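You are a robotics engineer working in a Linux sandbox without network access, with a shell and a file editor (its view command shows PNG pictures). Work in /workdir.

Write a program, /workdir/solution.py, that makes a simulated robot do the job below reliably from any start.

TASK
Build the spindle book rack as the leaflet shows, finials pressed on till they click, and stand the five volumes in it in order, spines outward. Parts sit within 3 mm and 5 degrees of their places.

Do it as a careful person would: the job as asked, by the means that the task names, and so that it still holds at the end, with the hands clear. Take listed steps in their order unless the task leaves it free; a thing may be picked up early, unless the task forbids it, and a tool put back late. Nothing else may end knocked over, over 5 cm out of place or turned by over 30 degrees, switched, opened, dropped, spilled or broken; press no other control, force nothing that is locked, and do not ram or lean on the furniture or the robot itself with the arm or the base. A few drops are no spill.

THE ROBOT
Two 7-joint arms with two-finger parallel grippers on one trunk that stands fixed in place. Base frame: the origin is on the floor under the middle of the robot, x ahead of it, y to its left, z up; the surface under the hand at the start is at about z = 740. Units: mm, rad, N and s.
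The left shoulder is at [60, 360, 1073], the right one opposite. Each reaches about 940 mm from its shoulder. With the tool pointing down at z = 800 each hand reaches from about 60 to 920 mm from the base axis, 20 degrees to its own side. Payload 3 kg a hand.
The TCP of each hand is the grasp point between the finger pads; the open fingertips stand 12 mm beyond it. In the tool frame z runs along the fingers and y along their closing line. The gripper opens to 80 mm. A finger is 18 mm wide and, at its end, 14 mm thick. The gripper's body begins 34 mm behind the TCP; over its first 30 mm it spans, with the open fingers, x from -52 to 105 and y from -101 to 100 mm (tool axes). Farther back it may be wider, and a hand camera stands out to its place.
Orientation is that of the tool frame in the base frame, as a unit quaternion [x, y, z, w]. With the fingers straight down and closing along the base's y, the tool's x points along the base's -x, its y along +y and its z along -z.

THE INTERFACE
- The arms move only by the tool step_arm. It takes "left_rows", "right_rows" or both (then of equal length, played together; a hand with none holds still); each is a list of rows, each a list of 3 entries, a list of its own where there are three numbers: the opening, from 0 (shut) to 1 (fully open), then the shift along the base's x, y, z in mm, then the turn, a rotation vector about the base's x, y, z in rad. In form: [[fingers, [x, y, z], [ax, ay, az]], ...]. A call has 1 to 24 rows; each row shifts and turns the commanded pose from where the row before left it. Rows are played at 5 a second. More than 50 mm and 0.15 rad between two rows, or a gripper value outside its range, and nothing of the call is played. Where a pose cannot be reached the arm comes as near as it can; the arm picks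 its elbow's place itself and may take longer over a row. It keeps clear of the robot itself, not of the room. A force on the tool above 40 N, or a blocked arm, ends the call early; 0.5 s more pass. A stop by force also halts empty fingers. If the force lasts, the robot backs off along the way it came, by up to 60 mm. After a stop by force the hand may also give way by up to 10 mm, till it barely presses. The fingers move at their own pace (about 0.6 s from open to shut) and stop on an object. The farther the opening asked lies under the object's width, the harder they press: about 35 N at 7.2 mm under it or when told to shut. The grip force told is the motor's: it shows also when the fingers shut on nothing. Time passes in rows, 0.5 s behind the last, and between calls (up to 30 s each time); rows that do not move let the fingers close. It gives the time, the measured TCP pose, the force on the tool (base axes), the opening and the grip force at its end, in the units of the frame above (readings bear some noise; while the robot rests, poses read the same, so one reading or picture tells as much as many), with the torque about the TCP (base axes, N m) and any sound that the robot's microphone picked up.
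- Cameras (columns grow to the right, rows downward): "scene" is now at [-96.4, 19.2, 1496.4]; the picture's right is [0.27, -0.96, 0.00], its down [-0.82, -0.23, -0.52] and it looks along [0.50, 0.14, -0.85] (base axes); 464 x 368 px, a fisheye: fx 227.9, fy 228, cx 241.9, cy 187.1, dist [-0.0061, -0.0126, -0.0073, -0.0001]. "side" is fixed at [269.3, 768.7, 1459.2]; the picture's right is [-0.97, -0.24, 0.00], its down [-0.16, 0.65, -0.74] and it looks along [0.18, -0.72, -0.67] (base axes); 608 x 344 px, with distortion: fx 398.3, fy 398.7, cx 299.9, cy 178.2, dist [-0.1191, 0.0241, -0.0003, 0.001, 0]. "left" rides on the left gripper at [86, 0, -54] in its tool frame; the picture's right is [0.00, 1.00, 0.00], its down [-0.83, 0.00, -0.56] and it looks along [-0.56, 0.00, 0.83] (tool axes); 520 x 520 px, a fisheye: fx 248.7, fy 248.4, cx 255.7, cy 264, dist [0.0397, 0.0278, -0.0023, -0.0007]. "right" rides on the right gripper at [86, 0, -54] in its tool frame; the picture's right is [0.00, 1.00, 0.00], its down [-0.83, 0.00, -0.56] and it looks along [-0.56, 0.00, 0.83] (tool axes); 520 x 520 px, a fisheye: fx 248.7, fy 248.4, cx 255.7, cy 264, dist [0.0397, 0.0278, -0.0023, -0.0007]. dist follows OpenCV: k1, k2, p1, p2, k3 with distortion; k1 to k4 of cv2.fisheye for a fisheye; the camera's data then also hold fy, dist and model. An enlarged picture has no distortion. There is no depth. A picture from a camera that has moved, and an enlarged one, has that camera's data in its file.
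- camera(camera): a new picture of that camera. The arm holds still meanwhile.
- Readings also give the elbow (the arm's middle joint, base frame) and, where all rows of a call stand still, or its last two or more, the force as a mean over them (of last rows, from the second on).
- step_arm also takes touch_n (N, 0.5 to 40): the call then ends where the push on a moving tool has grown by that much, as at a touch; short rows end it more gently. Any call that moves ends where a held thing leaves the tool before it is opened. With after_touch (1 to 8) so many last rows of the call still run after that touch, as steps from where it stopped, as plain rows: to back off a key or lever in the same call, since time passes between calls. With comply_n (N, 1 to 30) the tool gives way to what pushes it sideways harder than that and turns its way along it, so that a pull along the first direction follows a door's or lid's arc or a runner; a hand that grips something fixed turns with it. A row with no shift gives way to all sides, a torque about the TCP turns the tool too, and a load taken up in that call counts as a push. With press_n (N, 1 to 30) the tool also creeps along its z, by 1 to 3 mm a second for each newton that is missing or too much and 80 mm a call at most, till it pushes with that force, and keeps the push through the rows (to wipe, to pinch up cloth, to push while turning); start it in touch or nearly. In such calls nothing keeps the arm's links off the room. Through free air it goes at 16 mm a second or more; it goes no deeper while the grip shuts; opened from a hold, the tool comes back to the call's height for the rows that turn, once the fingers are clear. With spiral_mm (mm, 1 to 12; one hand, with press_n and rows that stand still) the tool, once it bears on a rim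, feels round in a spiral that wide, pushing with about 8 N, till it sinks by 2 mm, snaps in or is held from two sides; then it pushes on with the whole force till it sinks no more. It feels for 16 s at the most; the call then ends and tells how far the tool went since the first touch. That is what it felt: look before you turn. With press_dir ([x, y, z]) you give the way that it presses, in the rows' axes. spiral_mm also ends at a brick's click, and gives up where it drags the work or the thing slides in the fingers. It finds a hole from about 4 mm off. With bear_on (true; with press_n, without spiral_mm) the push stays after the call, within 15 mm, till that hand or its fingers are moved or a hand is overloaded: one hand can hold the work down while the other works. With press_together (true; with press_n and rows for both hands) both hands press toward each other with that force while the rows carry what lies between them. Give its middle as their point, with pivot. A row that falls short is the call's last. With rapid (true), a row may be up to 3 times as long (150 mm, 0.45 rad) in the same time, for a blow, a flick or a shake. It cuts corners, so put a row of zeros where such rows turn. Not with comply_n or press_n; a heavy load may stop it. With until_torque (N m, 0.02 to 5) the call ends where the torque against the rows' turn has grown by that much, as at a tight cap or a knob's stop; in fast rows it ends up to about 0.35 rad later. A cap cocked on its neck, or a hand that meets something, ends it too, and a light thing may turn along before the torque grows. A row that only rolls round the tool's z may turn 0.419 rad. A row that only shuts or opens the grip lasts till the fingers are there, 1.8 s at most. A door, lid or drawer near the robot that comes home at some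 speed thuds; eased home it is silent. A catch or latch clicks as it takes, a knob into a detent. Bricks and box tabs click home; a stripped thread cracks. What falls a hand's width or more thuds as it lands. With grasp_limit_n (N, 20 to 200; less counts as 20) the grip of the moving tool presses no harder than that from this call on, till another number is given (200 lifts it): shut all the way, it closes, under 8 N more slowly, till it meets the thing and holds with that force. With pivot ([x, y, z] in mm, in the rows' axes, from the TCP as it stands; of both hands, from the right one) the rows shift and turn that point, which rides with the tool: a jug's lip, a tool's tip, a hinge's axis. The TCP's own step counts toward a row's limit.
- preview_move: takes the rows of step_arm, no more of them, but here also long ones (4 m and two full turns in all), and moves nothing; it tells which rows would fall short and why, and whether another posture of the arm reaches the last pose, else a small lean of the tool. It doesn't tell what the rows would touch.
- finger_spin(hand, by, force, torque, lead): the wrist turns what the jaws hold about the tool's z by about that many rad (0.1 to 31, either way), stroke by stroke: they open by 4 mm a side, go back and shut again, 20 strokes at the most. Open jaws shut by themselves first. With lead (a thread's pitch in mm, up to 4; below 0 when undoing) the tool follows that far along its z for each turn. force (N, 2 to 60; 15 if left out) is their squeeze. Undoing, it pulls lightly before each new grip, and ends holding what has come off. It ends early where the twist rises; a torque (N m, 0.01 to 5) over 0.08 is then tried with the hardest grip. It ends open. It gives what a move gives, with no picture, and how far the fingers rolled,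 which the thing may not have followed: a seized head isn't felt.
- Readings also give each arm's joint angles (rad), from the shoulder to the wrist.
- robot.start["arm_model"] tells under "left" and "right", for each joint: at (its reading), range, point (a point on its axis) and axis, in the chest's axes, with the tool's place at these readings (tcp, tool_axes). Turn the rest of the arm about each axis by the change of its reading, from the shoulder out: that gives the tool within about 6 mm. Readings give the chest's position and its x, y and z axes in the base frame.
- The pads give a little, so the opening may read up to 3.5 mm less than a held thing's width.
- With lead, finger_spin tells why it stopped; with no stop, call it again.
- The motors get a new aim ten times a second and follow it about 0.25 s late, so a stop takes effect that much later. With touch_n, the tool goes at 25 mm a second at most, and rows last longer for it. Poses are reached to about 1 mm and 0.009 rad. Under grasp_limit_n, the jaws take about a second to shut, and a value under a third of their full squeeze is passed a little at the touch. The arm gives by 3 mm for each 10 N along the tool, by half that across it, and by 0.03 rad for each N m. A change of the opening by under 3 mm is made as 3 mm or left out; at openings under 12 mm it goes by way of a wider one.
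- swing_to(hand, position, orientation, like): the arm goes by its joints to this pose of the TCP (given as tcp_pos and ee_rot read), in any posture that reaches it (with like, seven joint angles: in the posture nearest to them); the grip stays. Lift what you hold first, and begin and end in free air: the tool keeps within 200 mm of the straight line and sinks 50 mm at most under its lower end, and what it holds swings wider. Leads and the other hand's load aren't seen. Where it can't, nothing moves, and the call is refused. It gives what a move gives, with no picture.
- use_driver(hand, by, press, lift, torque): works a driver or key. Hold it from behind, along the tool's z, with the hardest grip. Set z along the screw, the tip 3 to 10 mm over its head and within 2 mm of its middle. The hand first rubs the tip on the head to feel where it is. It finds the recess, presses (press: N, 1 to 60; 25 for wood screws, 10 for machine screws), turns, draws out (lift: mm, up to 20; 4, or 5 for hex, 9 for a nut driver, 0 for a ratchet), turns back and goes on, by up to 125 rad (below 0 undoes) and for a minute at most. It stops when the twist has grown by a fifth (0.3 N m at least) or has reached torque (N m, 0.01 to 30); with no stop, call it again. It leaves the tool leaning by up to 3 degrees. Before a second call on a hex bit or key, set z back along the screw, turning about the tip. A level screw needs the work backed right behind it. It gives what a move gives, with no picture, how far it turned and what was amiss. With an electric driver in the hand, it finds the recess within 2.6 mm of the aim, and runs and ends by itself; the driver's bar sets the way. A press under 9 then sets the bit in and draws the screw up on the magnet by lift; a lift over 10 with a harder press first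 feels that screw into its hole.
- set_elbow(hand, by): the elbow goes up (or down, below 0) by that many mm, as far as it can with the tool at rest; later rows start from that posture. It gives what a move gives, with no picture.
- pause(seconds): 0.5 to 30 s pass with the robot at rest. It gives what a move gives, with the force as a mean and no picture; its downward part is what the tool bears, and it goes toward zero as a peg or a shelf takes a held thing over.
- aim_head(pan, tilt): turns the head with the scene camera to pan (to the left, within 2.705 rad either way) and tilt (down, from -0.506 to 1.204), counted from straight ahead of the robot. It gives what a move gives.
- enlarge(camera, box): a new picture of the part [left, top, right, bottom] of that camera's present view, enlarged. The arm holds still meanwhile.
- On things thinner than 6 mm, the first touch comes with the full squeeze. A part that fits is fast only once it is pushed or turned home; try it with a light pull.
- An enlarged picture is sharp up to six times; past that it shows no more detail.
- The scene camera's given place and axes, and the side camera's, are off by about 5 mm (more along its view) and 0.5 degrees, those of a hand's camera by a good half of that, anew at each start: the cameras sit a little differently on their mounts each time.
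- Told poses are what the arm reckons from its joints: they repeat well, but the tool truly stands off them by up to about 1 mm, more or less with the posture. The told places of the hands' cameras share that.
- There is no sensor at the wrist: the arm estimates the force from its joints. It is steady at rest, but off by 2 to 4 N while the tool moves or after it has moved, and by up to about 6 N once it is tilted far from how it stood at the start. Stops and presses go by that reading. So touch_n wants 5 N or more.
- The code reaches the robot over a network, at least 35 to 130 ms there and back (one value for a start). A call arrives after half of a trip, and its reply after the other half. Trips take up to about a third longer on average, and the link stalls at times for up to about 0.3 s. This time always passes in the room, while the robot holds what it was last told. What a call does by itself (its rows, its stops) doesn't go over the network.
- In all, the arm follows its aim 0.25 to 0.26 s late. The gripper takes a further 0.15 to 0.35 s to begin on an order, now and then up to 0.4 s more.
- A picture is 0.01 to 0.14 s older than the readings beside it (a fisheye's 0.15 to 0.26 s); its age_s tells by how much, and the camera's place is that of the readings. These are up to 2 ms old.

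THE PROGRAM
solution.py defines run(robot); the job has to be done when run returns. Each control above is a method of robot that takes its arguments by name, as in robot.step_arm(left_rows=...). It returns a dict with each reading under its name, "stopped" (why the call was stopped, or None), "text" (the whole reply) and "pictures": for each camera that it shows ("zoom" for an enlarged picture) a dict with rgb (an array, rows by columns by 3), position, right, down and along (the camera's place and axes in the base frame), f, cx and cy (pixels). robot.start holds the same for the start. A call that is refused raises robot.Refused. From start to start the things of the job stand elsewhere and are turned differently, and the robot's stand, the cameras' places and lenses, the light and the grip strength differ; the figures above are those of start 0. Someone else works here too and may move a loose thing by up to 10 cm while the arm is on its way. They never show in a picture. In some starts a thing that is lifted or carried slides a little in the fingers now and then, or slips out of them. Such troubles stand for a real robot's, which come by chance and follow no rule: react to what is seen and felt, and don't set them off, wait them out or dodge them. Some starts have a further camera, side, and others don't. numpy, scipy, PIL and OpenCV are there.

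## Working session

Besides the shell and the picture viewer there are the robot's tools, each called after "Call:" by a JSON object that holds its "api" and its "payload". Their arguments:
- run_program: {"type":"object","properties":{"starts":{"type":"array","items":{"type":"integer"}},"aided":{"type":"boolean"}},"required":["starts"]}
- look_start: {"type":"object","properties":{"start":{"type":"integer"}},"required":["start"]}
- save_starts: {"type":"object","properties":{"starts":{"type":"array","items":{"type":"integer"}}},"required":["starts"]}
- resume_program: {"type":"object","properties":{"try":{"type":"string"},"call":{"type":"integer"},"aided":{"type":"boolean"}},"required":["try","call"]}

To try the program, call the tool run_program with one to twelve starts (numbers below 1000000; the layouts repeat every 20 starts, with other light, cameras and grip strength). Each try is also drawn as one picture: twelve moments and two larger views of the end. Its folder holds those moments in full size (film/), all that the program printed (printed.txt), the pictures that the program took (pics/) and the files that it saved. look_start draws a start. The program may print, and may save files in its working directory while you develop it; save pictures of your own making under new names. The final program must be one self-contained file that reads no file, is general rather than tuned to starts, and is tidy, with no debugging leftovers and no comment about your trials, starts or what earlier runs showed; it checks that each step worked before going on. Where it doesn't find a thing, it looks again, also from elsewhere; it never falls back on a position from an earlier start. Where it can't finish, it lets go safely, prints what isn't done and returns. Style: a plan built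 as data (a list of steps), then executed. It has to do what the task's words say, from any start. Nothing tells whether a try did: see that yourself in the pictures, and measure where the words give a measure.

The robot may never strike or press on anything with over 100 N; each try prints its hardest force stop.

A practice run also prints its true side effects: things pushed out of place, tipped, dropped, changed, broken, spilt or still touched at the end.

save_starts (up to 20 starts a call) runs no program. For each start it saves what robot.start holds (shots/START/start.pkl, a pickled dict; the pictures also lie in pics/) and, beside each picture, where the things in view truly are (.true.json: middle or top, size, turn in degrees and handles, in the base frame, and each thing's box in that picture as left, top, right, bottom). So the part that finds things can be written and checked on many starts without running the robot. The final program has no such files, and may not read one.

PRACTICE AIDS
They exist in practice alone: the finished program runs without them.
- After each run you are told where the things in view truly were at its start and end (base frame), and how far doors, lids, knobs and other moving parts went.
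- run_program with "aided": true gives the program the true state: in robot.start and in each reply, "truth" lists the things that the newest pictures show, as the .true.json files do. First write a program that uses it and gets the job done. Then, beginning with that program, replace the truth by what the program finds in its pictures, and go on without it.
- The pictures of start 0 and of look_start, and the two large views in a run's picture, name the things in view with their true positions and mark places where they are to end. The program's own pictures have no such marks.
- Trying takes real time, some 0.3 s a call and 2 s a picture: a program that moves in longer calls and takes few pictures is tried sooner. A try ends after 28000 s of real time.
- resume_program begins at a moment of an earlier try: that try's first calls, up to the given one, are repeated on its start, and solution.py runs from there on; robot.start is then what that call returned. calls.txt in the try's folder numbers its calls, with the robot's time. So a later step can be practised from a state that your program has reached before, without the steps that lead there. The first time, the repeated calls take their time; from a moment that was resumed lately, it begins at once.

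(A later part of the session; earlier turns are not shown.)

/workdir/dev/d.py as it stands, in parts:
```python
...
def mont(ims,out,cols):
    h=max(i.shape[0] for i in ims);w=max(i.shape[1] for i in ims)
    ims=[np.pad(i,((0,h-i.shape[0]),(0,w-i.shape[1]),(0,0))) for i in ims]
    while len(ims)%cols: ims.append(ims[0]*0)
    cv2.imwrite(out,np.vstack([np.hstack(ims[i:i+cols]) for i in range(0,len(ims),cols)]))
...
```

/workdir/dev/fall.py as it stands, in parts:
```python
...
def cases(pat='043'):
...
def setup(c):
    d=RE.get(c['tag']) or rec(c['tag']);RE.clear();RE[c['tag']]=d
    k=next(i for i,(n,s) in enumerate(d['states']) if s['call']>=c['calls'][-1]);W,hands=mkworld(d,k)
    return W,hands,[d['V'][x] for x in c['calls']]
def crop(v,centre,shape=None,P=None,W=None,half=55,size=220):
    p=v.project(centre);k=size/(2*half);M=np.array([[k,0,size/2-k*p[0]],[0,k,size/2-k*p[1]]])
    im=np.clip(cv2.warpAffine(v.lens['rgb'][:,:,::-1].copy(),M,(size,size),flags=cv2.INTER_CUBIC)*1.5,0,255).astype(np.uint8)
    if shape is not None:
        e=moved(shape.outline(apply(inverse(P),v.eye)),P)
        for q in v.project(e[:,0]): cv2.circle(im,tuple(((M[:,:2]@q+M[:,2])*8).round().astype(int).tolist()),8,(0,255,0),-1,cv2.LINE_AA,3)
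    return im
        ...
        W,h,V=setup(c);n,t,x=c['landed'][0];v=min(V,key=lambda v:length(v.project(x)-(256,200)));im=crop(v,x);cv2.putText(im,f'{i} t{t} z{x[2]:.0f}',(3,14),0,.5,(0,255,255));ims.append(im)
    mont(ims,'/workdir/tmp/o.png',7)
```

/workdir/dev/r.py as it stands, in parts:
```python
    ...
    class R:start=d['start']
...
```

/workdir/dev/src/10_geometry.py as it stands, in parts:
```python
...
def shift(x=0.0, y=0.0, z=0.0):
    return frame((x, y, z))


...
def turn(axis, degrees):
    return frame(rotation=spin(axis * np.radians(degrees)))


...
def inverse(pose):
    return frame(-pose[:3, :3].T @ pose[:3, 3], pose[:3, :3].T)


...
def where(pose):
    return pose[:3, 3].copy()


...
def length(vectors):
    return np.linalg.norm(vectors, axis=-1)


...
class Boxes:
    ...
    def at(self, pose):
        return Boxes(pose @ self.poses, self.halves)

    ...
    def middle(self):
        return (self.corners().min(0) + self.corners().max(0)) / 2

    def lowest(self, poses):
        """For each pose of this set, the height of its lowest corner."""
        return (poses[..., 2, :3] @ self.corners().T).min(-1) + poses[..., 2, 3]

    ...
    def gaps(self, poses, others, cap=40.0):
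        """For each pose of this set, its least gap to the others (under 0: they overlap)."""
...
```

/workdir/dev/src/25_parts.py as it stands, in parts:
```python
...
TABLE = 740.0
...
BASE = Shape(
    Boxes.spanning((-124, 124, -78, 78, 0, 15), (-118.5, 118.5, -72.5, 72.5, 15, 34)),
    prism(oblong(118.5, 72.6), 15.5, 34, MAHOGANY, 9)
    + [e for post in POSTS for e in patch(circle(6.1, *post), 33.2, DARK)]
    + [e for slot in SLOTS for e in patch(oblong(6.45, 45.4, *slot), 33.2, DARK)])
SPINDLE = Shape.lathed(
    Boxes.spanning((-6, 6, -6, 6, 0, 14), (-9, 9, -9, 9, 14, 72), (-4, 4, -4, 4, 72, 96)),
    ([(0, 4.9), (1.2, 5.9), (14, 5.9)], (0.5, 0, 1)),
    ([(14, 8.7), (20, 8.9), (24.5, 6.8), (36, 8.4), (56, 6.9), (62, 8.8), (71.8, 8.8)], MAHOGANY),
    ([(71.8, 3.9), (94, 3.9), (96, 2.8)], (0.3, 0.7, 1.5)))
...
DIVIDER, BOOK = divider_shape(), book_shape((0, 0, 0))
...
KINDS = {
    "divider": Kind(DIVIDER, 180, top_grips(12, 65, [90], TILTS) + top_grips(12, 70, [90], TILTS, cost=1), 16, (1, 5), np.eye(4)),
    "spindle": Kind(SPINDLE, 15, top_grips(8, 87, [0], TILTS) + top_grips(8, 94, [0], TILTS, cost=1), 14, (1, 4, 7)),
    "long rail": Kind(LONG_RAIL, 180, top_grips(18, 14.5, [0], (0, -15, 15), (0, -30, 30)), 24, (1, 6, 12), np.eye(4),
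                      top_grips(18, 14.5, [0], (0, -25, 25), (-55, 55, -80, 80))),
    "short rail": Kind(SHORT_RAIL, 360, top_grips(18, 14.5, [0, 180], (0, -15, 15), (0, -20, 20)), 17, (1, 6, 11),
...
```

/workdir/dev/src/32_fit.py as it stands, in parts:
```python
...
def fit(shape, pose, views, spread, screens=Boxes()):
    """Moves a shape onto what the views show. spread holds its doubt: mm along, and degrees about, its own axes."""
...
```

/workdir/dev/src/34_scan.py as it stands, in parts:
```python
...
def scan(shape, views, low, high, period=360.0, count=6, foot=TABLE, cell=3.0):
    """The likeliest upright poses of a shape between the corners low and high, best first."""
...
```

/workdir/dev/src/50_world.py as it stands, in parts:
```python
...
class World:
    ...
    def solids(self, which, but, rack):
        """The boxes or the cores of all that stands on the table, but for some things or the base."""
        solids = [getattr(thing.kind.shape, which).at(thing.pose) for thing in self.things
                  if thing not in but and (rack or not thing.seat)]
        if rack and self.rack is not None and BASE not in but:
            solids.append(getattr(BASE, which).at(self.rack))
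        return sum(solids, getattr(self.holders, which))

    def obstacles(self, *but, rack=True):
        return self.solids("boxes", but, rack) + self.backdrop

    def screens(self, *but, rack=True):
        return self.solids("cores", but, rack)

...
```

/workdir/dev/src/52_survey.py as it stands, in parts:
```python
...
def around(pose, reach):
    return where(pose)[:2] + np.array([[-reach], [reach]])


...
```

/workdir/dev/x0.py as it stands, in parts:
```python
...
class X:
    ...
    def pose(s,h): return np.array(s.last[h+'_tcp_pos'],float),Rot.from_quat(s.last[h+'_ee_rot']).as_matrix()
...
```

Call:
{"api": "run_program", "payload": {"starts": [220,223,225,227,230,233,234,239], "aided": true}}

```text
start 220: the program ran to its end; ended at 896 s after 623 calls; force stops 0; side effects: none; picture: runs/045_start220/film.png
truly, at the start (base frame, mm): rack base middle [518.0, 125.0, 757.0], turned -90.0 degrees; spindle middle [580.0, -64.0, 796.0], turned 1.0 degrees; spindle middle [581.0, -114.0, 796.0], turned 1.0 degrees; spindle middle [581.0, -164.0, 796.0], turned 1.0 degrees; spindle middle [582.0, -214.0, 796.0], turned 1.0 degrees; long rail middle [361.0, 132.0, 747.0], turned -78.0 degrees; short rail middle [299.0, 255.0, 747.0], turned 1.0 degrees; short rail middle [337.0, -110.0, 747.0], turned 163.0 degrees; divider middle [478.0, -110.0, 784.0], turned -90.0 degrees; divider middle [478.0, -158.0, 784.0], turned -90.0 degrees; divider middle [478.0, -206.0, 784.0], turned -90.0 degrees; divider middle [478.0, -254.0, 784.0], turned -90.0 degrees; red volume middle [553.0, 432.0, 817.0], turned -95.0 degrees; blue volume middle [409.0, 346.0, 817.0], turned -95.0 degrees; yellow volume middle [547.0, 366.0, 817.0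], turned -95.0 degrees; green volume middle [541.0, 300.0, 817.0], turned -95.0 degrees
truly, at the end (base frame, mm): rack base middle [498.0, 124.0, 757.0], turned -90.0 degrees; spindle middle [622.0, 247.0, 749.0], turned 6.0 degrees; spindle middle [442.0, 23.0, 808.0], turned 11.0 degrees; spindle middle [491.0, 226.0, 783.0], turned -95.0 degrees; spindle middle [562.0, -140.0, 772.0], turned -98.0 degrees; long rail middle [383.0, 42.0, 747.0], turned -66.0 degrees; short rail middle [299.0, 255.0, 747.0], turned 0.0 degrees; short rail middle [381.0, 2.0, 758.0], turned -128.0 degrees; divider middle [490.0, 184.0, 796.0], turned -90.0 degrees; divider middle [490.0, 144.0, 796.0], turned -90.0 degrees; divider middle [490.0, 105.0, 796.0], turned -90.0 degrees; divider middle [485.0, -99.0, 794.0], turned -90.0 degrees; red volume middle [421.0, 251.0, 790.0], turned -93.0 degrees; blue volume middle [409.0, 346.0, 817.0], turned -95.0 degrees; yellow volume middle [553.0, 429.0, 770.0], turned -94.0 degrees; green volume middle [546.0, 349.0, 791.0], turned -94.0 degrees

start 223: the program ran to its end; ended at 769 s after 541 calls; force stops 0; side effects: none; picture: runs/045_start223/film.png
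truly, at the start (base frame, mm): rack base middle [562.0, 72.0, 757.0], turned -93.0 degrees; spindle middle [635.0, -91.0, 796.0], turned 0.0 degrees; spindle middle [635.0, -141.0, 796.0], turned 0.0 degrees; spindle middle [636.0, -191.0, 796.0], turned 0.0 degrees; spindle middle [636.0, -241.0, 796.0], turned 0.0 degrees; long rail middle [385.0, 73.0, 747.0], turned 89.0 degrees; short rail middle [357.0, -124.0, 747.0], turned 149.0 degrees; short rail middle [391.0, -313.0, 747.0], turned -140.0 degrees; divider middle [522.0, -107.0, 784.0], turned -89.0 degrees; divider middle [522.0, -155.0, 784.0], turned -89.0 degrees; divider middle [523.0, -203.0, 784.0], turned -89.0 degrees; divider middle [523.0, -251.0, 784.0], turned -89.0 degrees; red volume middle [606.0, 397.0, 817.0], turned -95.0 degrees; blue volume middle [461.0, 312.0, 817.0], turned -95.0 degrees; yellow volume middle [600.0, 332.0, 817.0], turned -95.0 degrees; green volume middle [594.0, 266.0, 817.0], turned -95.0 degrees
truly, at the end (base frame, mm): rack base middle [550.0, 73.0, 757.0], turned -92.0 degrees; spindle middle [610.0, 173.0, 808.0], turned -33.0 degrees; spindle middle [533.0, -259.0, 765.0], turned -127.0 degrees; spindle middle [598.0, -102.0, 749.0], turned -173.0 degrees; spindle middle [602.0, -31.0, 808.0], turned 13.0 degrees; long rail middle [480.0, 71.0, 781.0], turned 88.0 degrees; short rail middle [442.0, -93.0, 749.0], turned -164.0 degrees; short rail middle [391.0, -313.0, 747.0], turned -140.0 degrees; divider middle [531.0, -56.0, 776.0], turned 88.0 degrees; divider middle [541.0, 54.0, 796.0], turned -92.0 degrees; divider middle [543.0, 93.0, 796.0], turned -92.0 degrees; divider middle [545.0, 133.0, 796.0], turned -93.0 degrees; red volume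 middle [606.0, 397.0, 817.0], turned -95.0 degrees; blue volume middle [461.0, 312.0, 817.0], turned -95.0 degrees; yellow volume middle [600.0, 332.0, 817.0], turned -95.0 degrees; green volume middle [539.0, -66.0, 792.0], turned 88.0 degrees

start 225: the program ran to its end; ended at 733 s after 496 calls; force stops 0; side effects: rack volume1 on the floor; picture: runs/045_start225/film.png
truly, at the start (base frame, mm): rack base middle [717.0, 52.0, 757.0], turned -90.0 degrees; spindle middle [795.0, -110.0, 796.0], turned 0.0 degrees; spindle middle [795.0, -160.0, 796.0], turned 0.0 degrees; spindle middle [795.0, -210.0, 796.0], turned 0.0 degrees; spindle middle [795.0, -260.0, 796.0], turned 0.0 degrees; long rail middle [591.0, 9.0, 747.0], turned -91.0 degrees; short rail middle [486.0, 97.0, 747.0], turned -4.0 degrees; short rail middle [526.0, -152.0, 747.0], turned 93.0 degrees; divider middle [684.0, -135.0, 784.0], turned -91.0 degrees; divider middle [684.0, -183.0, 784.0], turned -91.0 degrees; divider middle [683.0, -231.0, 784.0], turned -91.0 degrees; divider middle [682.0, -279.0, 784.0], turned -91.0 degrees; red volume middle [763.0, 381.0, 817.0], turned -90.0 degrees; blue volume middle [627.0, 282.0, 817.0], turned -90.0 degrees; yellow volume middle [763.0, 315.0, 817.0], turned -90.0 degrees; green volume middle [763.0, 249.0, 817.0], turned -90.0 degrees
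truly, at the end (base frame, mm): rack base middle [697.0, 52.0, 757.0], turned -90.0 degrees; spindle middle [640.0, -49.0, 808.0], turned 15.0 degrees; spindle middle [690.0, -88.0, 749.0], turned 85.0 degrees; spindle middle [778.0, -193.0, 810.0], turned 9.0 degrees; spindle middle [753.0, 154.0, 808.0], turned 34.0 degrees; long rail middle [735.0, -22.0, 806.0], turned -108.0 degrees; short rail middle [485.0, 97.0, 747.0], turned -3.0 degrees; short rail middle [524.0, -247.0, 747.0], turned 105.0 degrees; divider middle [683.0, -127.0, 784.0], turned -91.0 degrees; divider middle [688.0, 33.0, 796.0], turned -90.0 degrees; divider middle [686.0, -148.0, 794.0], turned -91.0 degrees; divider middle [689.0, 112.0, 796.0], turned -90.0 degrees; red volume middle [438.0, 195.0, 12.0], turned 150.0 degrees; blue volume middle [627.0, 282.0, 817.0], turned -90.0 degrees; yellow volume middle [763.0, 315.0, 817.0], turned -90.0 degrees; green volume middle [763.0, 249.0, 817.0], turned -90.0 degrees

start 227: the program ran to its end; ended at 890 s after 610 calls; force stops 0; side effects: none; picture: runs/045_start227/film.png
truly, at the start (base frame, mm): rack base middle [516.0, 64.0, 757.0], turned -91.0 degrees; spindle middle [592.0, -97.0, 796.0], turned 0.0 degrees; spindle middle [593.0, -147.0, 796.0], turned 0.0 degrees; spindle middle [593.0, -197.0, 796.0], turned 0.0 degrees; spindle middle [593.0, -247.0, 796.0], turned 0.0 degrees; long rail middle [376.0, 34.0, 747.0], turned -89.0 degrees; short rail middle [330.0, 152.0, 747.0], turned 0.0 degrees; short rail middle [551.0, -326.0, 747.0], turned -81.0 degrees; divider middle [480.0, -101.0, 784.0], turned -90.0 degrees; divider middle [480.0, -149.0, 784.0], turned -90.0 degrees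; divider middle [480.0, -197.0, 784.0], turned -90.0 degrees; divider middle [480.0, -245.0, 784.0], turned -90.0 degrees; red volume middle [549.0, 393.0, 817.0], turned -92.0 degrees; blue volume middle [410.0, 298.0, 817.0], turned -92.0 degrees; yellow volume middle [547.0, 327.0, 817.0], turned -92.0 degrees; green volume middle [545.0, 261.0, 817.0], turned -92.0 degrees
truly, at the end (base frame, mm): rack base middle [496.0, 65.0, 757.0], turned -91.0 degrees; spindle middle [592.0, -97.0, 796.0], turned 0.0 degrees; spindle middle [442.0, 168.0, 808.0], turned 44.0 degrees; spindle middle [593.0, -197.0, 796.0], turned 1.0 degrees; spindle middle [577.0, -80.0, 810.0], turned 18.0 degrees; long rail middle [549.0, -299.0, 749.0], turned -170.0 degrees; short rail middle [481.0, 261.0, 765.0], turned 7.0 degrees; short rail middle [551.0, -326.0, 747.0], turned -80.0 degrees; divider middle [490.0, 91.0, 780.0], turned -53.0 degrees; divider middle [493.0, 45.0, 804.0], turned -91.0 degrees; divider middle [487.0, 5.0, 796.0], turned -91.0 degrees; divider middle [479.0, -244.0, 784.0], turned -90.0 degrees; red volume middle [549.0, 393.0, 817.0], turned -92.0 degrees; blue volume middle [492.0, 102.0, 857.0], turned -91.0 degrees; yellow volume middle [547.0, 327.0, 817.0], turned -92.0 degrees; green volume middle [545.0, 261.0, 817.0], turned -92.0 degrees

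start 230: the program ran to its end; ended at 683 s after 499 calls; force stops 0; side effects: none; picture: runs/045_start230/film.png
truly, at the start (base frame, mm): rack base middle [675.0, 58.0, 757.0], turned -94.0 degrees; spindle middle [795.0, -110.0, 796.0], turned 0.0 degrees; spindle middle [795.0, -160.0, 796.0], turned 0.0 degrees; spindle middle [795.0, -210.0, 796.0], turned 0.0 degrees; spindle middle [795.0, -260.0, 796.0], turned 0.0 degrees; long rail middle [477.0, 43.0, 747.0], turned -99.0 degrees; short rail middle [546.0, 137.0, 747.0], turned 12.0 degrees; short rail middle [554.0, -26.0, 747.0], turned 5.0 degrees; divider middle [685.0, -113.0, 784.0], turned -90.0 degrees; divider middle [685.0, -161.0, 784.0], turned -90.0 degrees; divider middle [685.0, -209.0, 784.0], turned -90.0 degrees; divider middle [685.0, -257.0, 784.0], turned -90.0 degrees; red volume middle [763.0, 381.0, 817.0], turned -90.0 degrees; blue volume middle [627.0, 282.0, 817.0], turned -90.0 degrees; yellow volume middle [763.0, 315.0, 817.0], turned -90.0 degrees; green volume middle [763.0, 249.0, 817.0], turned -90.0 degrees
truly, at the end (base frame, mm): rack base middle [675.0, 58.0, 757.0], turned -94.0 degrees; spindle middle [822.0, -107.0, 795.0], turned 8.0 degrees; spindle middle [693.0, 37.0, 808.0], turned 26.0 degrees; spindle middle [784.0, -133.0, 771.0], turned 104.0 degrees; spindle middle [739.0, 155.0, 808.0], turned 30.0 degrees; long rail middle [497.0, 45.0, 747.0], turned -99.0 degrees; short rail middle [546.0, 137.0, 747.0], turned 12.0 degrees; short rail middle [554.0, -26.0, 747.0], turned 5.0 degrees; divider middle [685.0, -122.0, 784.0], turned -90.0 degrees; divider middle [685.0, -161.0, 784.0], turned -90.0 degrees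; divider middle [635.0, -74.0, 775.0], turned -94.0 degrees; divider middle [686.0, -257.0, 784.0], turned -90.0 degrees; red volume middle [680.0, 154.0, 845.0], turned -93.0 degrees; blue volume middle [627.0, 282.0, 817.0], turned -90.0 degrees; yellow volume middle [763.0, 315.0, 817.0], turned -90.0 degrees; green volume middle [763.0, 249.0, 817.0], turned -90.0 degrees

start 233: the program ran to its end; ended at 1006 s after 673 calls; force stops 0; side effects: none; picture: runs/045_start233/film.png
truly, at the start (base frame, mm): rack base middle [577.0, 110.0, 757.0], turned -90.0 degrees; spindle middle [637.0, -81.0, 796.0], turned -4.0 degrees; spindle middle [634.0, -131.0, 796.0], turned -4.0 degrees; spindle middle [630.0, -181.0, 796.0], turned -4.0 degrees; spindle middle [627.0, -231.0, 796.0], turned -4.0 degrees; long rail middle [308.0, 47.0, 747.0], turned -90.0 degrees; short rail middle [435.0, 163.0, 747.0], turned -7.0 degrees; short rail middle [414.0, 28.0, 747.0], turned -116.0 degrees; divider middle [524.0, -73.0, 784.0], turned -90.0 degrees; divider middle [524.0, -121.0, 784.0], turned -90.0 degrees; divider middle [524.0, -169.0, 784.0], turned -90.0 degrees; divider middle [524.0, -217.0, 784.0], turned -90.0 degrees; red volume middle [613.0, 431.0, 817.0], turned -90.0 degrees; blue volume middle [477.0, 332.0, 817.0], turned -90.0 degrees; yellow volume middle [613.0, 365.0, 817.0], turned -90.0 degrees; green volume middle [613.0, 299.0, 817.0], turned -90.0 degrees
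truly, at the end (base frame, mm): rack base middle [549.0, 110.0, 757.0], turned -90.0 degrees; spindle middle [604.0, 212.0, 808.0], turned -45.0 degrees; spindle middle [516.0, 148.0, 822.0], turned 35.0 degrees; spindle middle [497.0, 59.0, 783.0], turned -1.0 degrees; spindle middle [606.0, 8.0, 808.0], turned 15.0 degrees; long rail middle [313.0, 81.0, 749.0], turned -91.0 degrees; short rail middle [530.0, -400.0, 747.0], turned -90.0 degrees; short rail middle [532.0, 194.0, 781.0], turned -97.0 degrees; divider middle [540.0, 169.0, 796.0], turned -90.0 degrees; divider middle [524.0, -122.0, 784.0], turned -90.0 degrees; divider middle [522.0, -45.0, 769.0], turned -90.0 degrees; divider middle [541.0, 130.0, 796.0], turned -90.0 degrees; red volume middle [542.0, 195.0, 859.0], turned -89.0 degrees; blue volume middle [477.0, 332.0, 817.0], turned -90.0 degrees; yellow volume middle [613.0, 365.0, 817.0], turned -90.0 degrees; green volume middle [613.0, 299.0, 817.0], turned -90.0 degrees

start 234: the program ran to its end; ended at 764 s after 522 calls; force stops 0; side effects: none; picture: runs/045_start234/film.png
truly, at the start (base frame, mm): rack base middle [573.0, 81.0, 757.0], turned -96.0 degrees; spindle middle [637.0, -129.0, 796.0], turned 2.0 degrees; spindle middle [639.0, -179.0, 796.0], turned 2.0 degrees; spindle middle [640.0, -229.0, 796.0], turned 2.0 degrees; spindle middle [641.0, -279.0, 796.0], turned 2.0 degrees; long rail middle [323.0, 95.0, 747.0], turned -94.0 degrees; short rail middle [401.0, 148.0, 747.0], turned -8.0 degrees; short rail middle [384.0, -250.0, 747.0], turned 73.0 degrees; divider middle [539.0, -121.0, 784.0], turned -91.0 degrees; divider middle [538.0, -169.0, 784.0], turned -91.0 degrees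; divider middle [537.0, -217.0, 784.0], turned -91.0 degrees; divider middle [536.0, -265.0, 784.0], turned -91.0 degrees; red volume middle [601.0, 401.0, 817.0], turned -90.0 degrees; blue volume middle [465.0, 302.0, 817.0], turned -90.0 degrees; yellow volume middle [601.0, 335.0, 817.0], turned -90.0 degrees; green volume middle [600.0, 269.0, 817.0], turned -90.0 degrees
truly, at the end (base frame, mm): rack base middle [554.0, 84.0, 757.0], turned -95.0 degrees; spindle middle [631.0, -46.0, 749.0], turned -4.0 degrees; spindle middle [489.0, -12.0, 808.0], turned 25.0 degrees; spindle middle [508.0, 190.0, 808.0], turned 40.0 degrees; spindle middle [568.0, -141.0, 765.0], turned 90.0 degrees; long rail middle [323.0, 95.0, 747.0], turned -94.0 degrees; short rail middle [401.0, 148.0, 747.0], turned -8.0 degrees; short rail middle [449.0, -95.0, 747.0], turned 142.0 degrees; divider middle [539.0, -121.0, 784.0], turned -91.0 degrees; divider middle [540.0, 25.0, 796.0], turned -95.0 degrees; divider middle [544.0, 65.0, 796.0], turned -96.0 degrees; divider middle [535.0, -266.0, 784.0], turned -92.0 degrees; red volume middle [621.0, 206.0, 784.0], turned 85.0 degrees; blue volume middle [465.0, 302.0, 817.0], turned -90.0 degrees; yellow volume middle [601.0, 398.0, 770.0], turned -91.0 degrees; green volume middle [599.0, 337.0, 794.0], turned -90.0 degrees

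start 239: the program ran to its end; ended at 247 s after 141 calls; force stops 0; side effects: none; picture: runs/045_start239/film.png
truly, at the start (base frame, mm): rack base middle [507.0, 35.0, 757.0], turned -91.0 degrees; spindle middle [595.0, -160.0, 796.0], turned 0.0 degrees; spindle middle [595.0, -210.0, 796.0], turned 0.0 degrees; spindle middle [595.0, -260.0, 796.0], turned 0.0 degrees; spindle middle [595.0, -310.0, 796.0], turned 0.0 degrees; long rail middle [391.0, 30.0, 747.0], turned -87.0 degrees; short rail middle [342.0, 86.0, 747.0], turned -6.0 degrees; short rail middle [302.0, -255.0, 747.0], turned -149.0 degrees; divider middle [454.0, -146.0, 784.0], turned -74.0 degrees; divider middle [467.0, -193.0, 784.0], turned -74.0 degrees; divider middle [480.0, -239.0, 784.0], turned -74.0 degrees; divider middle [493.0, -285.0, 784.0], turned -74.0 degrees; red volume middle [563.0, 331.0, 817.0], turned -90.0 degrees; blue volume middle [427.0, 232.0, 817.0], turned -90.0 degrees; yellow volume middle [563.0, 265.0, 817.0], turned -90.0 degrees; green volume middle [563.0, 199.0, 817.0], turned -90.0 degrees
truly, at the end (base frame, mm): rack base middle [494.0, 36.0, 757.0], turned -91.0 degrees; spindle middle [595.0, -160.0, 796.0], turned 0.0 degrees; spindle middle [595.0, -210.0, 796.0], turned 0.0 degrees; spindle middle [595.0, -260.0, 796.0], turned 0.0 degrees; spindle middle [595.0, -310.0, 796.0], turned 0.0 degrees; long rail middle [531.0, -430.0, 747.0], turned 165.0 degrees; short rail middle [342.0, 86.0, 747.0], turned -6.0 degrees; short rail middle [302.0, -255.0, 747.0], turned -149.0 degrees; divider middle [454.0, -146.0, 784.0], turned -74.0 degrees; divider middle [465.0, -184.0, 784.0], turned -74.0 degrees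; divider middle [474.0, -216.0, 778.0], turned -74.0 degrees; divider middle [493.0, -285.0, 784.0], turned -74.0 degrees; red volume middle [563.0, 331.0, 817.0], turned -90.0 degrees; blue volume middle [427.0, 232.0, 817.0], turned -90.0 degrees; yellow volume middle [563.0, 265.0, 817.0], turned -90.0 degrees; green volume middle [563.0, 199.0, 817.0], turned -90.0 degrees
Refused: row 1 steps farther than a row can; nothing moved
```

```bash
cd /workdir; tail -8 runs/045_start239/log.txt | cut -c1-150; grep -h "^e \|^skip" runs/045*/log.txt | sort | uniq -c; cd dev; sed -i "s/m=re.match(r'DROPPED (.\*) row.\*over \\\\\[(.\*)\\\\\]',l)/m=re.match(r'DROPPED (.*) row.*?over \\\\[(.*?)\\\\]',l)/" fall.py; grep -n "DROPPED" fall.py | cut -c1-130; cat > /tmp/a.py <<'E'
from fall import *
ims=[]
for i,c in enumerate(cases('045')):
    W,h,V=setup(c);n,t,x=min(c['landed'],key=lambda l:length(l[2][:2]-c['spot'][:2]));v=V[2];im=crop(v,x,half=110 if 'long' in n or 'vol' in n else 80,size=170);cv2.putText(im,f'{i} t{t} z{x[2]-740:.0f} d{length(x[:2]-c["spot"][:2]):.0f}',(3,14),0,.45,(0,255,255));ims.append(im)
mont(ims,'/workdir/tmp/o.png',9);print(v.lens['rgb'].shape,v.lens['f'])
E
python3 - < /tmp/a.py
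```

```text
               ~^^^^^^
           ~~~~~~~~~~~~^^
Refused: row 1 steps farther than a row can; nothing moved

      1 e the divider did not come along
      1 e the fingers met something on their way to the short rail
      1 e the finial is not where it was
      2 e the finial lies otherwise than it did
     19 e the left hand was stopped on its way
      1 e the right hand finds no free way
     29 e the right hand was stopped on its way
      1 e the short rail is not where it was
      1 e the short rail lies otherwise than it did
      2 skip the divider 2 does not go in
      1 skip the divider 4 does not go in
      1 skip the divider did not come along
      1 skip the divider is not where it was
      1 skip the fingers met something on their way to the divider
      1 skip the fingers met something on their way to the spindle
      1 skip the spindle is not where it was
8:            if l.startswith('DROPPED'): m=re.match(r'DROPPED (.*) row.*?over \[(.*?)\]',l);out.append(dict(tag=tag,part=m[1],spo
(520, 520, 3) 304.6
```

View /workdir/tmp/o.png

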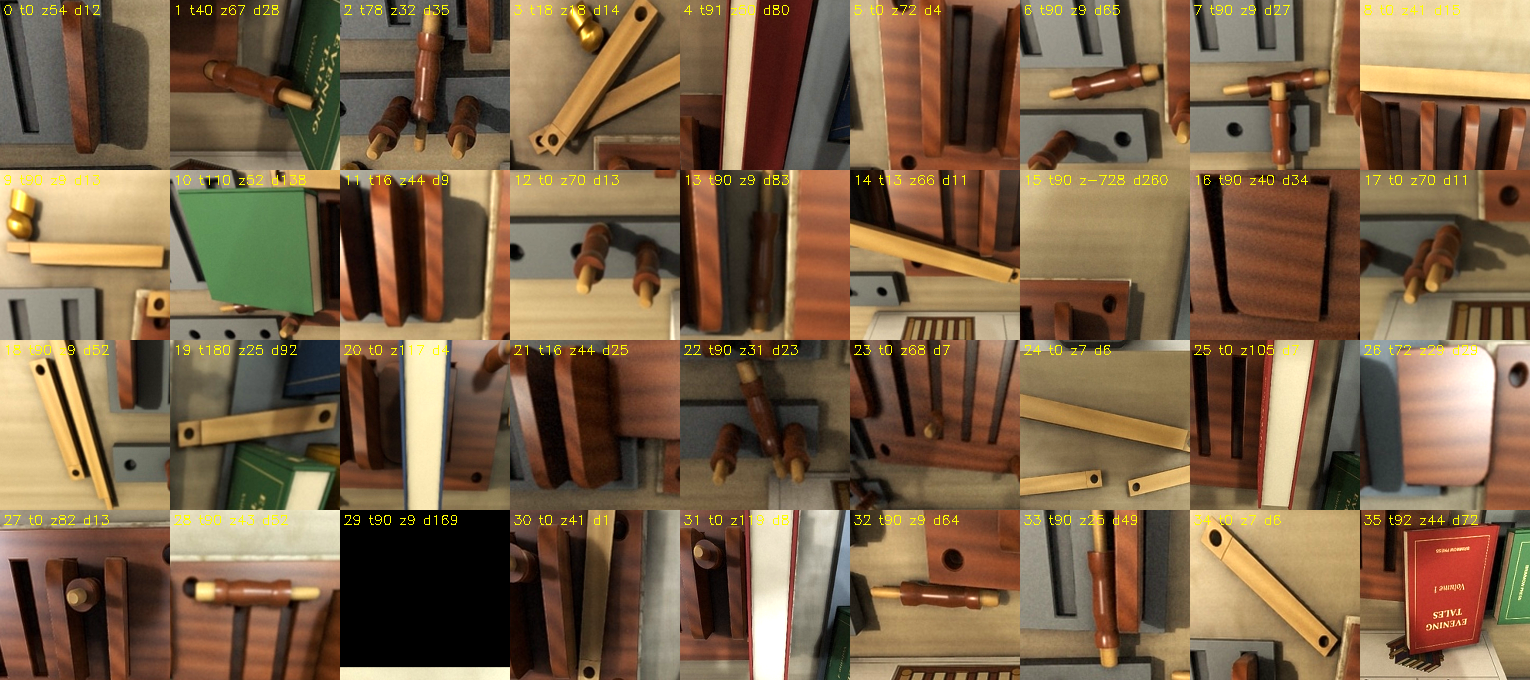

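```bash
cd /workdir/dev; cat > f2.py <<'E'
from fall import *
LEANS={'divider':(0,16,74,90),'spindle':(0,22,42,60,76,90,105),'long rail':(0,8,16,26),'short rail':(0,10,22,36),'volume':(0,14)}
def plausible(W,shape,P,slack):
    b=shape.boxes;low=b.lowest(P)-TABLE
    firm=W.holders.boxes+BASE.boxes.at(W.rack);g=b.gaps(P,firm)[0];g2=b.gaps(P,W.solids('boxes',[BASE],True)[len(W.holders.boxes.poses):]+W.backdrop)[0]
    return low>-slack and g2>-slack and g>-slack-(14 if P[2,2]>.85 and low>2 and shape in(DIVIDER,SPINDLE) else 0) and min(low,g,g2)<slack
def cands(W,V,part,spot,reach=110):
    shape=KINDS[part].shape;region=around(shift(*spot),reach);out=[]
    for lean in LEANS.get(part,LEANS['volume']):
        rest=turn(Y,lean)@shift(*-shape.boxes.middle());rest=shift(z=-shape.boxes.lowest(rest))@rest
        for level in (0,8,16,25,34)+((48,62,78,94) if 'rail' in part else ()):
            for m in scan(shape.at(rest),V,*region,360 if lean else 180,4,TABLE+level):
                P=m.pose@rest
                if plausible(W,shape,P,8): out.append((m.support,P,lean,level))
    return sorted(out,key=lambda x:-x[0])
def one(a):
    i,c=a
    W,h,V=setup(c);n,t,x=min(c['landed'],key=lambda l:length(l[2][:2]-c['spot'][:2]));t0=time.time();shape=KINDS[n].shape;mid=shift(*shape.boxes.middle())
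    C=cands(W,V,n,c['spot']);t1=time.time();R=[]
    for s,P,lean,level in C[:30]:
        m=fit(shape.at(inverse(mid)),P@mid,V,(4,4,4,6,6,6 if n!='spindle' else 0),W.screens());Q=m.pose@inverse(mid)
        if plausible(W,shape,Q,4.5):R.append((m.support,s,min(length(where(m.pose)-l[2]) for l in c['landed']),np.degrees(np.arccos(Q[2,2])),shape.boxes.gaps(Q,W.obstacles())[0],shape.boxes.lowest(Q)-TABLE,Q))
    R.sort(key=lambda r:-r[0]);good=[r for r in R if r[2]<7];bad=[r for r in R if r[2]>15]
    f=lambda r:f's{r[0]:.2f}/{r[1]:.2f} e{r[2]:.0f} t{r[3]:.0f} g{r[4]:.0f} z{r[5]:.0f}'
    return f"{i} {n[:7]} {t} | {f(good[0]) if good else '-'} | {f(bad[0]) if bad else '-'} {time.time()-t0:.0f}s"
if __name__=='__main__':
    import multiprocessing as mp
    skip={4,9,10,15,18,19,29,35}
    with mp.Pool(2) as p: print(*p.map(one,[(i,c) for i,c in enumerate(cases('045')) if i not in skip]),sep='\n')
E
export OMP_NUM_THREADS=1 OPENBLAS_NUM_THREADS=1; time python3 f2.py
```

```text
0 divider 0 | s0.80/0.74 e0 t0 g2 z16 | s0.39/0.34 e18 t1 g2 z16 2s
1 spindle 40 | s0.52/0.41 e2 t30 g-13 z21 | s0.32/0.35 e22 t19 g-1 z33 6s
2 spindle 78 | s0.69/0.66 e1 t79 g0 z17 | s0.47/0.46 e20 t48 g-1 z13 6s
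3 short r 18 | s0.76/0.55 e2 t11 g2 z4 | s0.51/0.47 e59 t3 g6 z-4 7s
5 divider 0 | s0.58/0.41 e2 t1 g-2 z32 | s0.37/0.37 e52 t3 g-0 z32 2s
6 spindle 90 | s0.72/0.77 e2 t90 g1 z1 | s0.50/0.54 e15 t74 g-2 z1 7s
7 spindle 90 | s0.71/0.72 e2 t92 g4 z22 | s0.47/0.54 e17 t75 g-2 z15 6s
8 long ra 0 | s0.71/0.56 e2 t2 g-1 z33 | s0.51/0.27 e16 t10 g-3 z31 15s
11 divider 16 | s0.68/0.78 e5 t5 g-10 z4 | s0.55/0.40 e26 t7 g1 z39 2s
12 spindle 0 | s0.55/0.53 e2 t1 g4 z21 | s0.32/0.37 e108 t60 g3 z16 5s
13 spindle 90 | s0.55/0.55 e3 t90 g7 z-2 | s0.59/0.52 e152 t1 g4 z21 5s
14 long ra 13 | s0.66/0.38 e1 t15 g-0 z34 | s0.54/0.34 e18 t22 g3 z39 14s
16 divider 90 | s0.54/0.50 e1 t89 g-3 z31 | s0.37/0.35 e22 t77 g-1 z33 2s
17 spindle 0 | s0.51/0.40 e2 t2 g0 z22 | s0.20/0.38 e126 t72 g-4 z30 4s
20 blue vo 0 | - | s0.35/0.31 e108 t13 g2 z14 1s
21 divider 16 | s0.58/0.62 e7 t7 g-11 z2 | s0.48/0.51 e19 t12 g-10 z4 1s
22 spindle 90 | s0.65/0.60 e2 t90 g-3 z21 | s0.48/0.48 e23 t83 g0 z18 5s
23 spindle 0 | s0.45/0.29 e1 t1 g-14 z19 | s0.29/0.35 e63 t88 g-2 z30 5s
24 long ra 0 | s0.77/0.84 e3 t1 g9 z2 | s0.49/0.43 e21 t11 g28 z-1 15s
25 red vol 0 | s0.75/0.43 e1 t1 g-2 z34 | s0.35/0.33 e38 t5 g3 z36 1s
26 divider 72 | s0.72/0.47 e2 t75 g-2 z12 | s0.33/0.34 e91 t12 g-4 z30 2s
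27 spindle 0 | - | s0.30/0.21 e121 t5 g-4 z30 4s
28 spindle 90 | s0.58/0.48 e2 t91 g0 z35 | s0.40/0.39 e18 t68 g3 z37 5s
30 short r 0 | s0.76/0.36 e1 t2 g-1 z33 | s0.47/0.36 e31 t35 g-0 z34 6s
31 red vol 0 | - | s0.28/0.30 e113 t4 g-4 z30 1s
32 spindle 90 | s0.69/0.59 e1 t86 g2 z-2 | s0.51/0.43 e16 t108 g-2 z4 5s
33 spindle 90 | s0.74/0.71 e1 t92 g1 z14 | s0.66/0.51 e114 t87 g2 z-1 5s
34 short r 0 | s0.80/0.41 e1 t5 g4 z-1 | s0.49/0.41 e33 t34 g28 z3 6s
real	1m22.235s
user	2m24.196s
sys	0m1.423s
```

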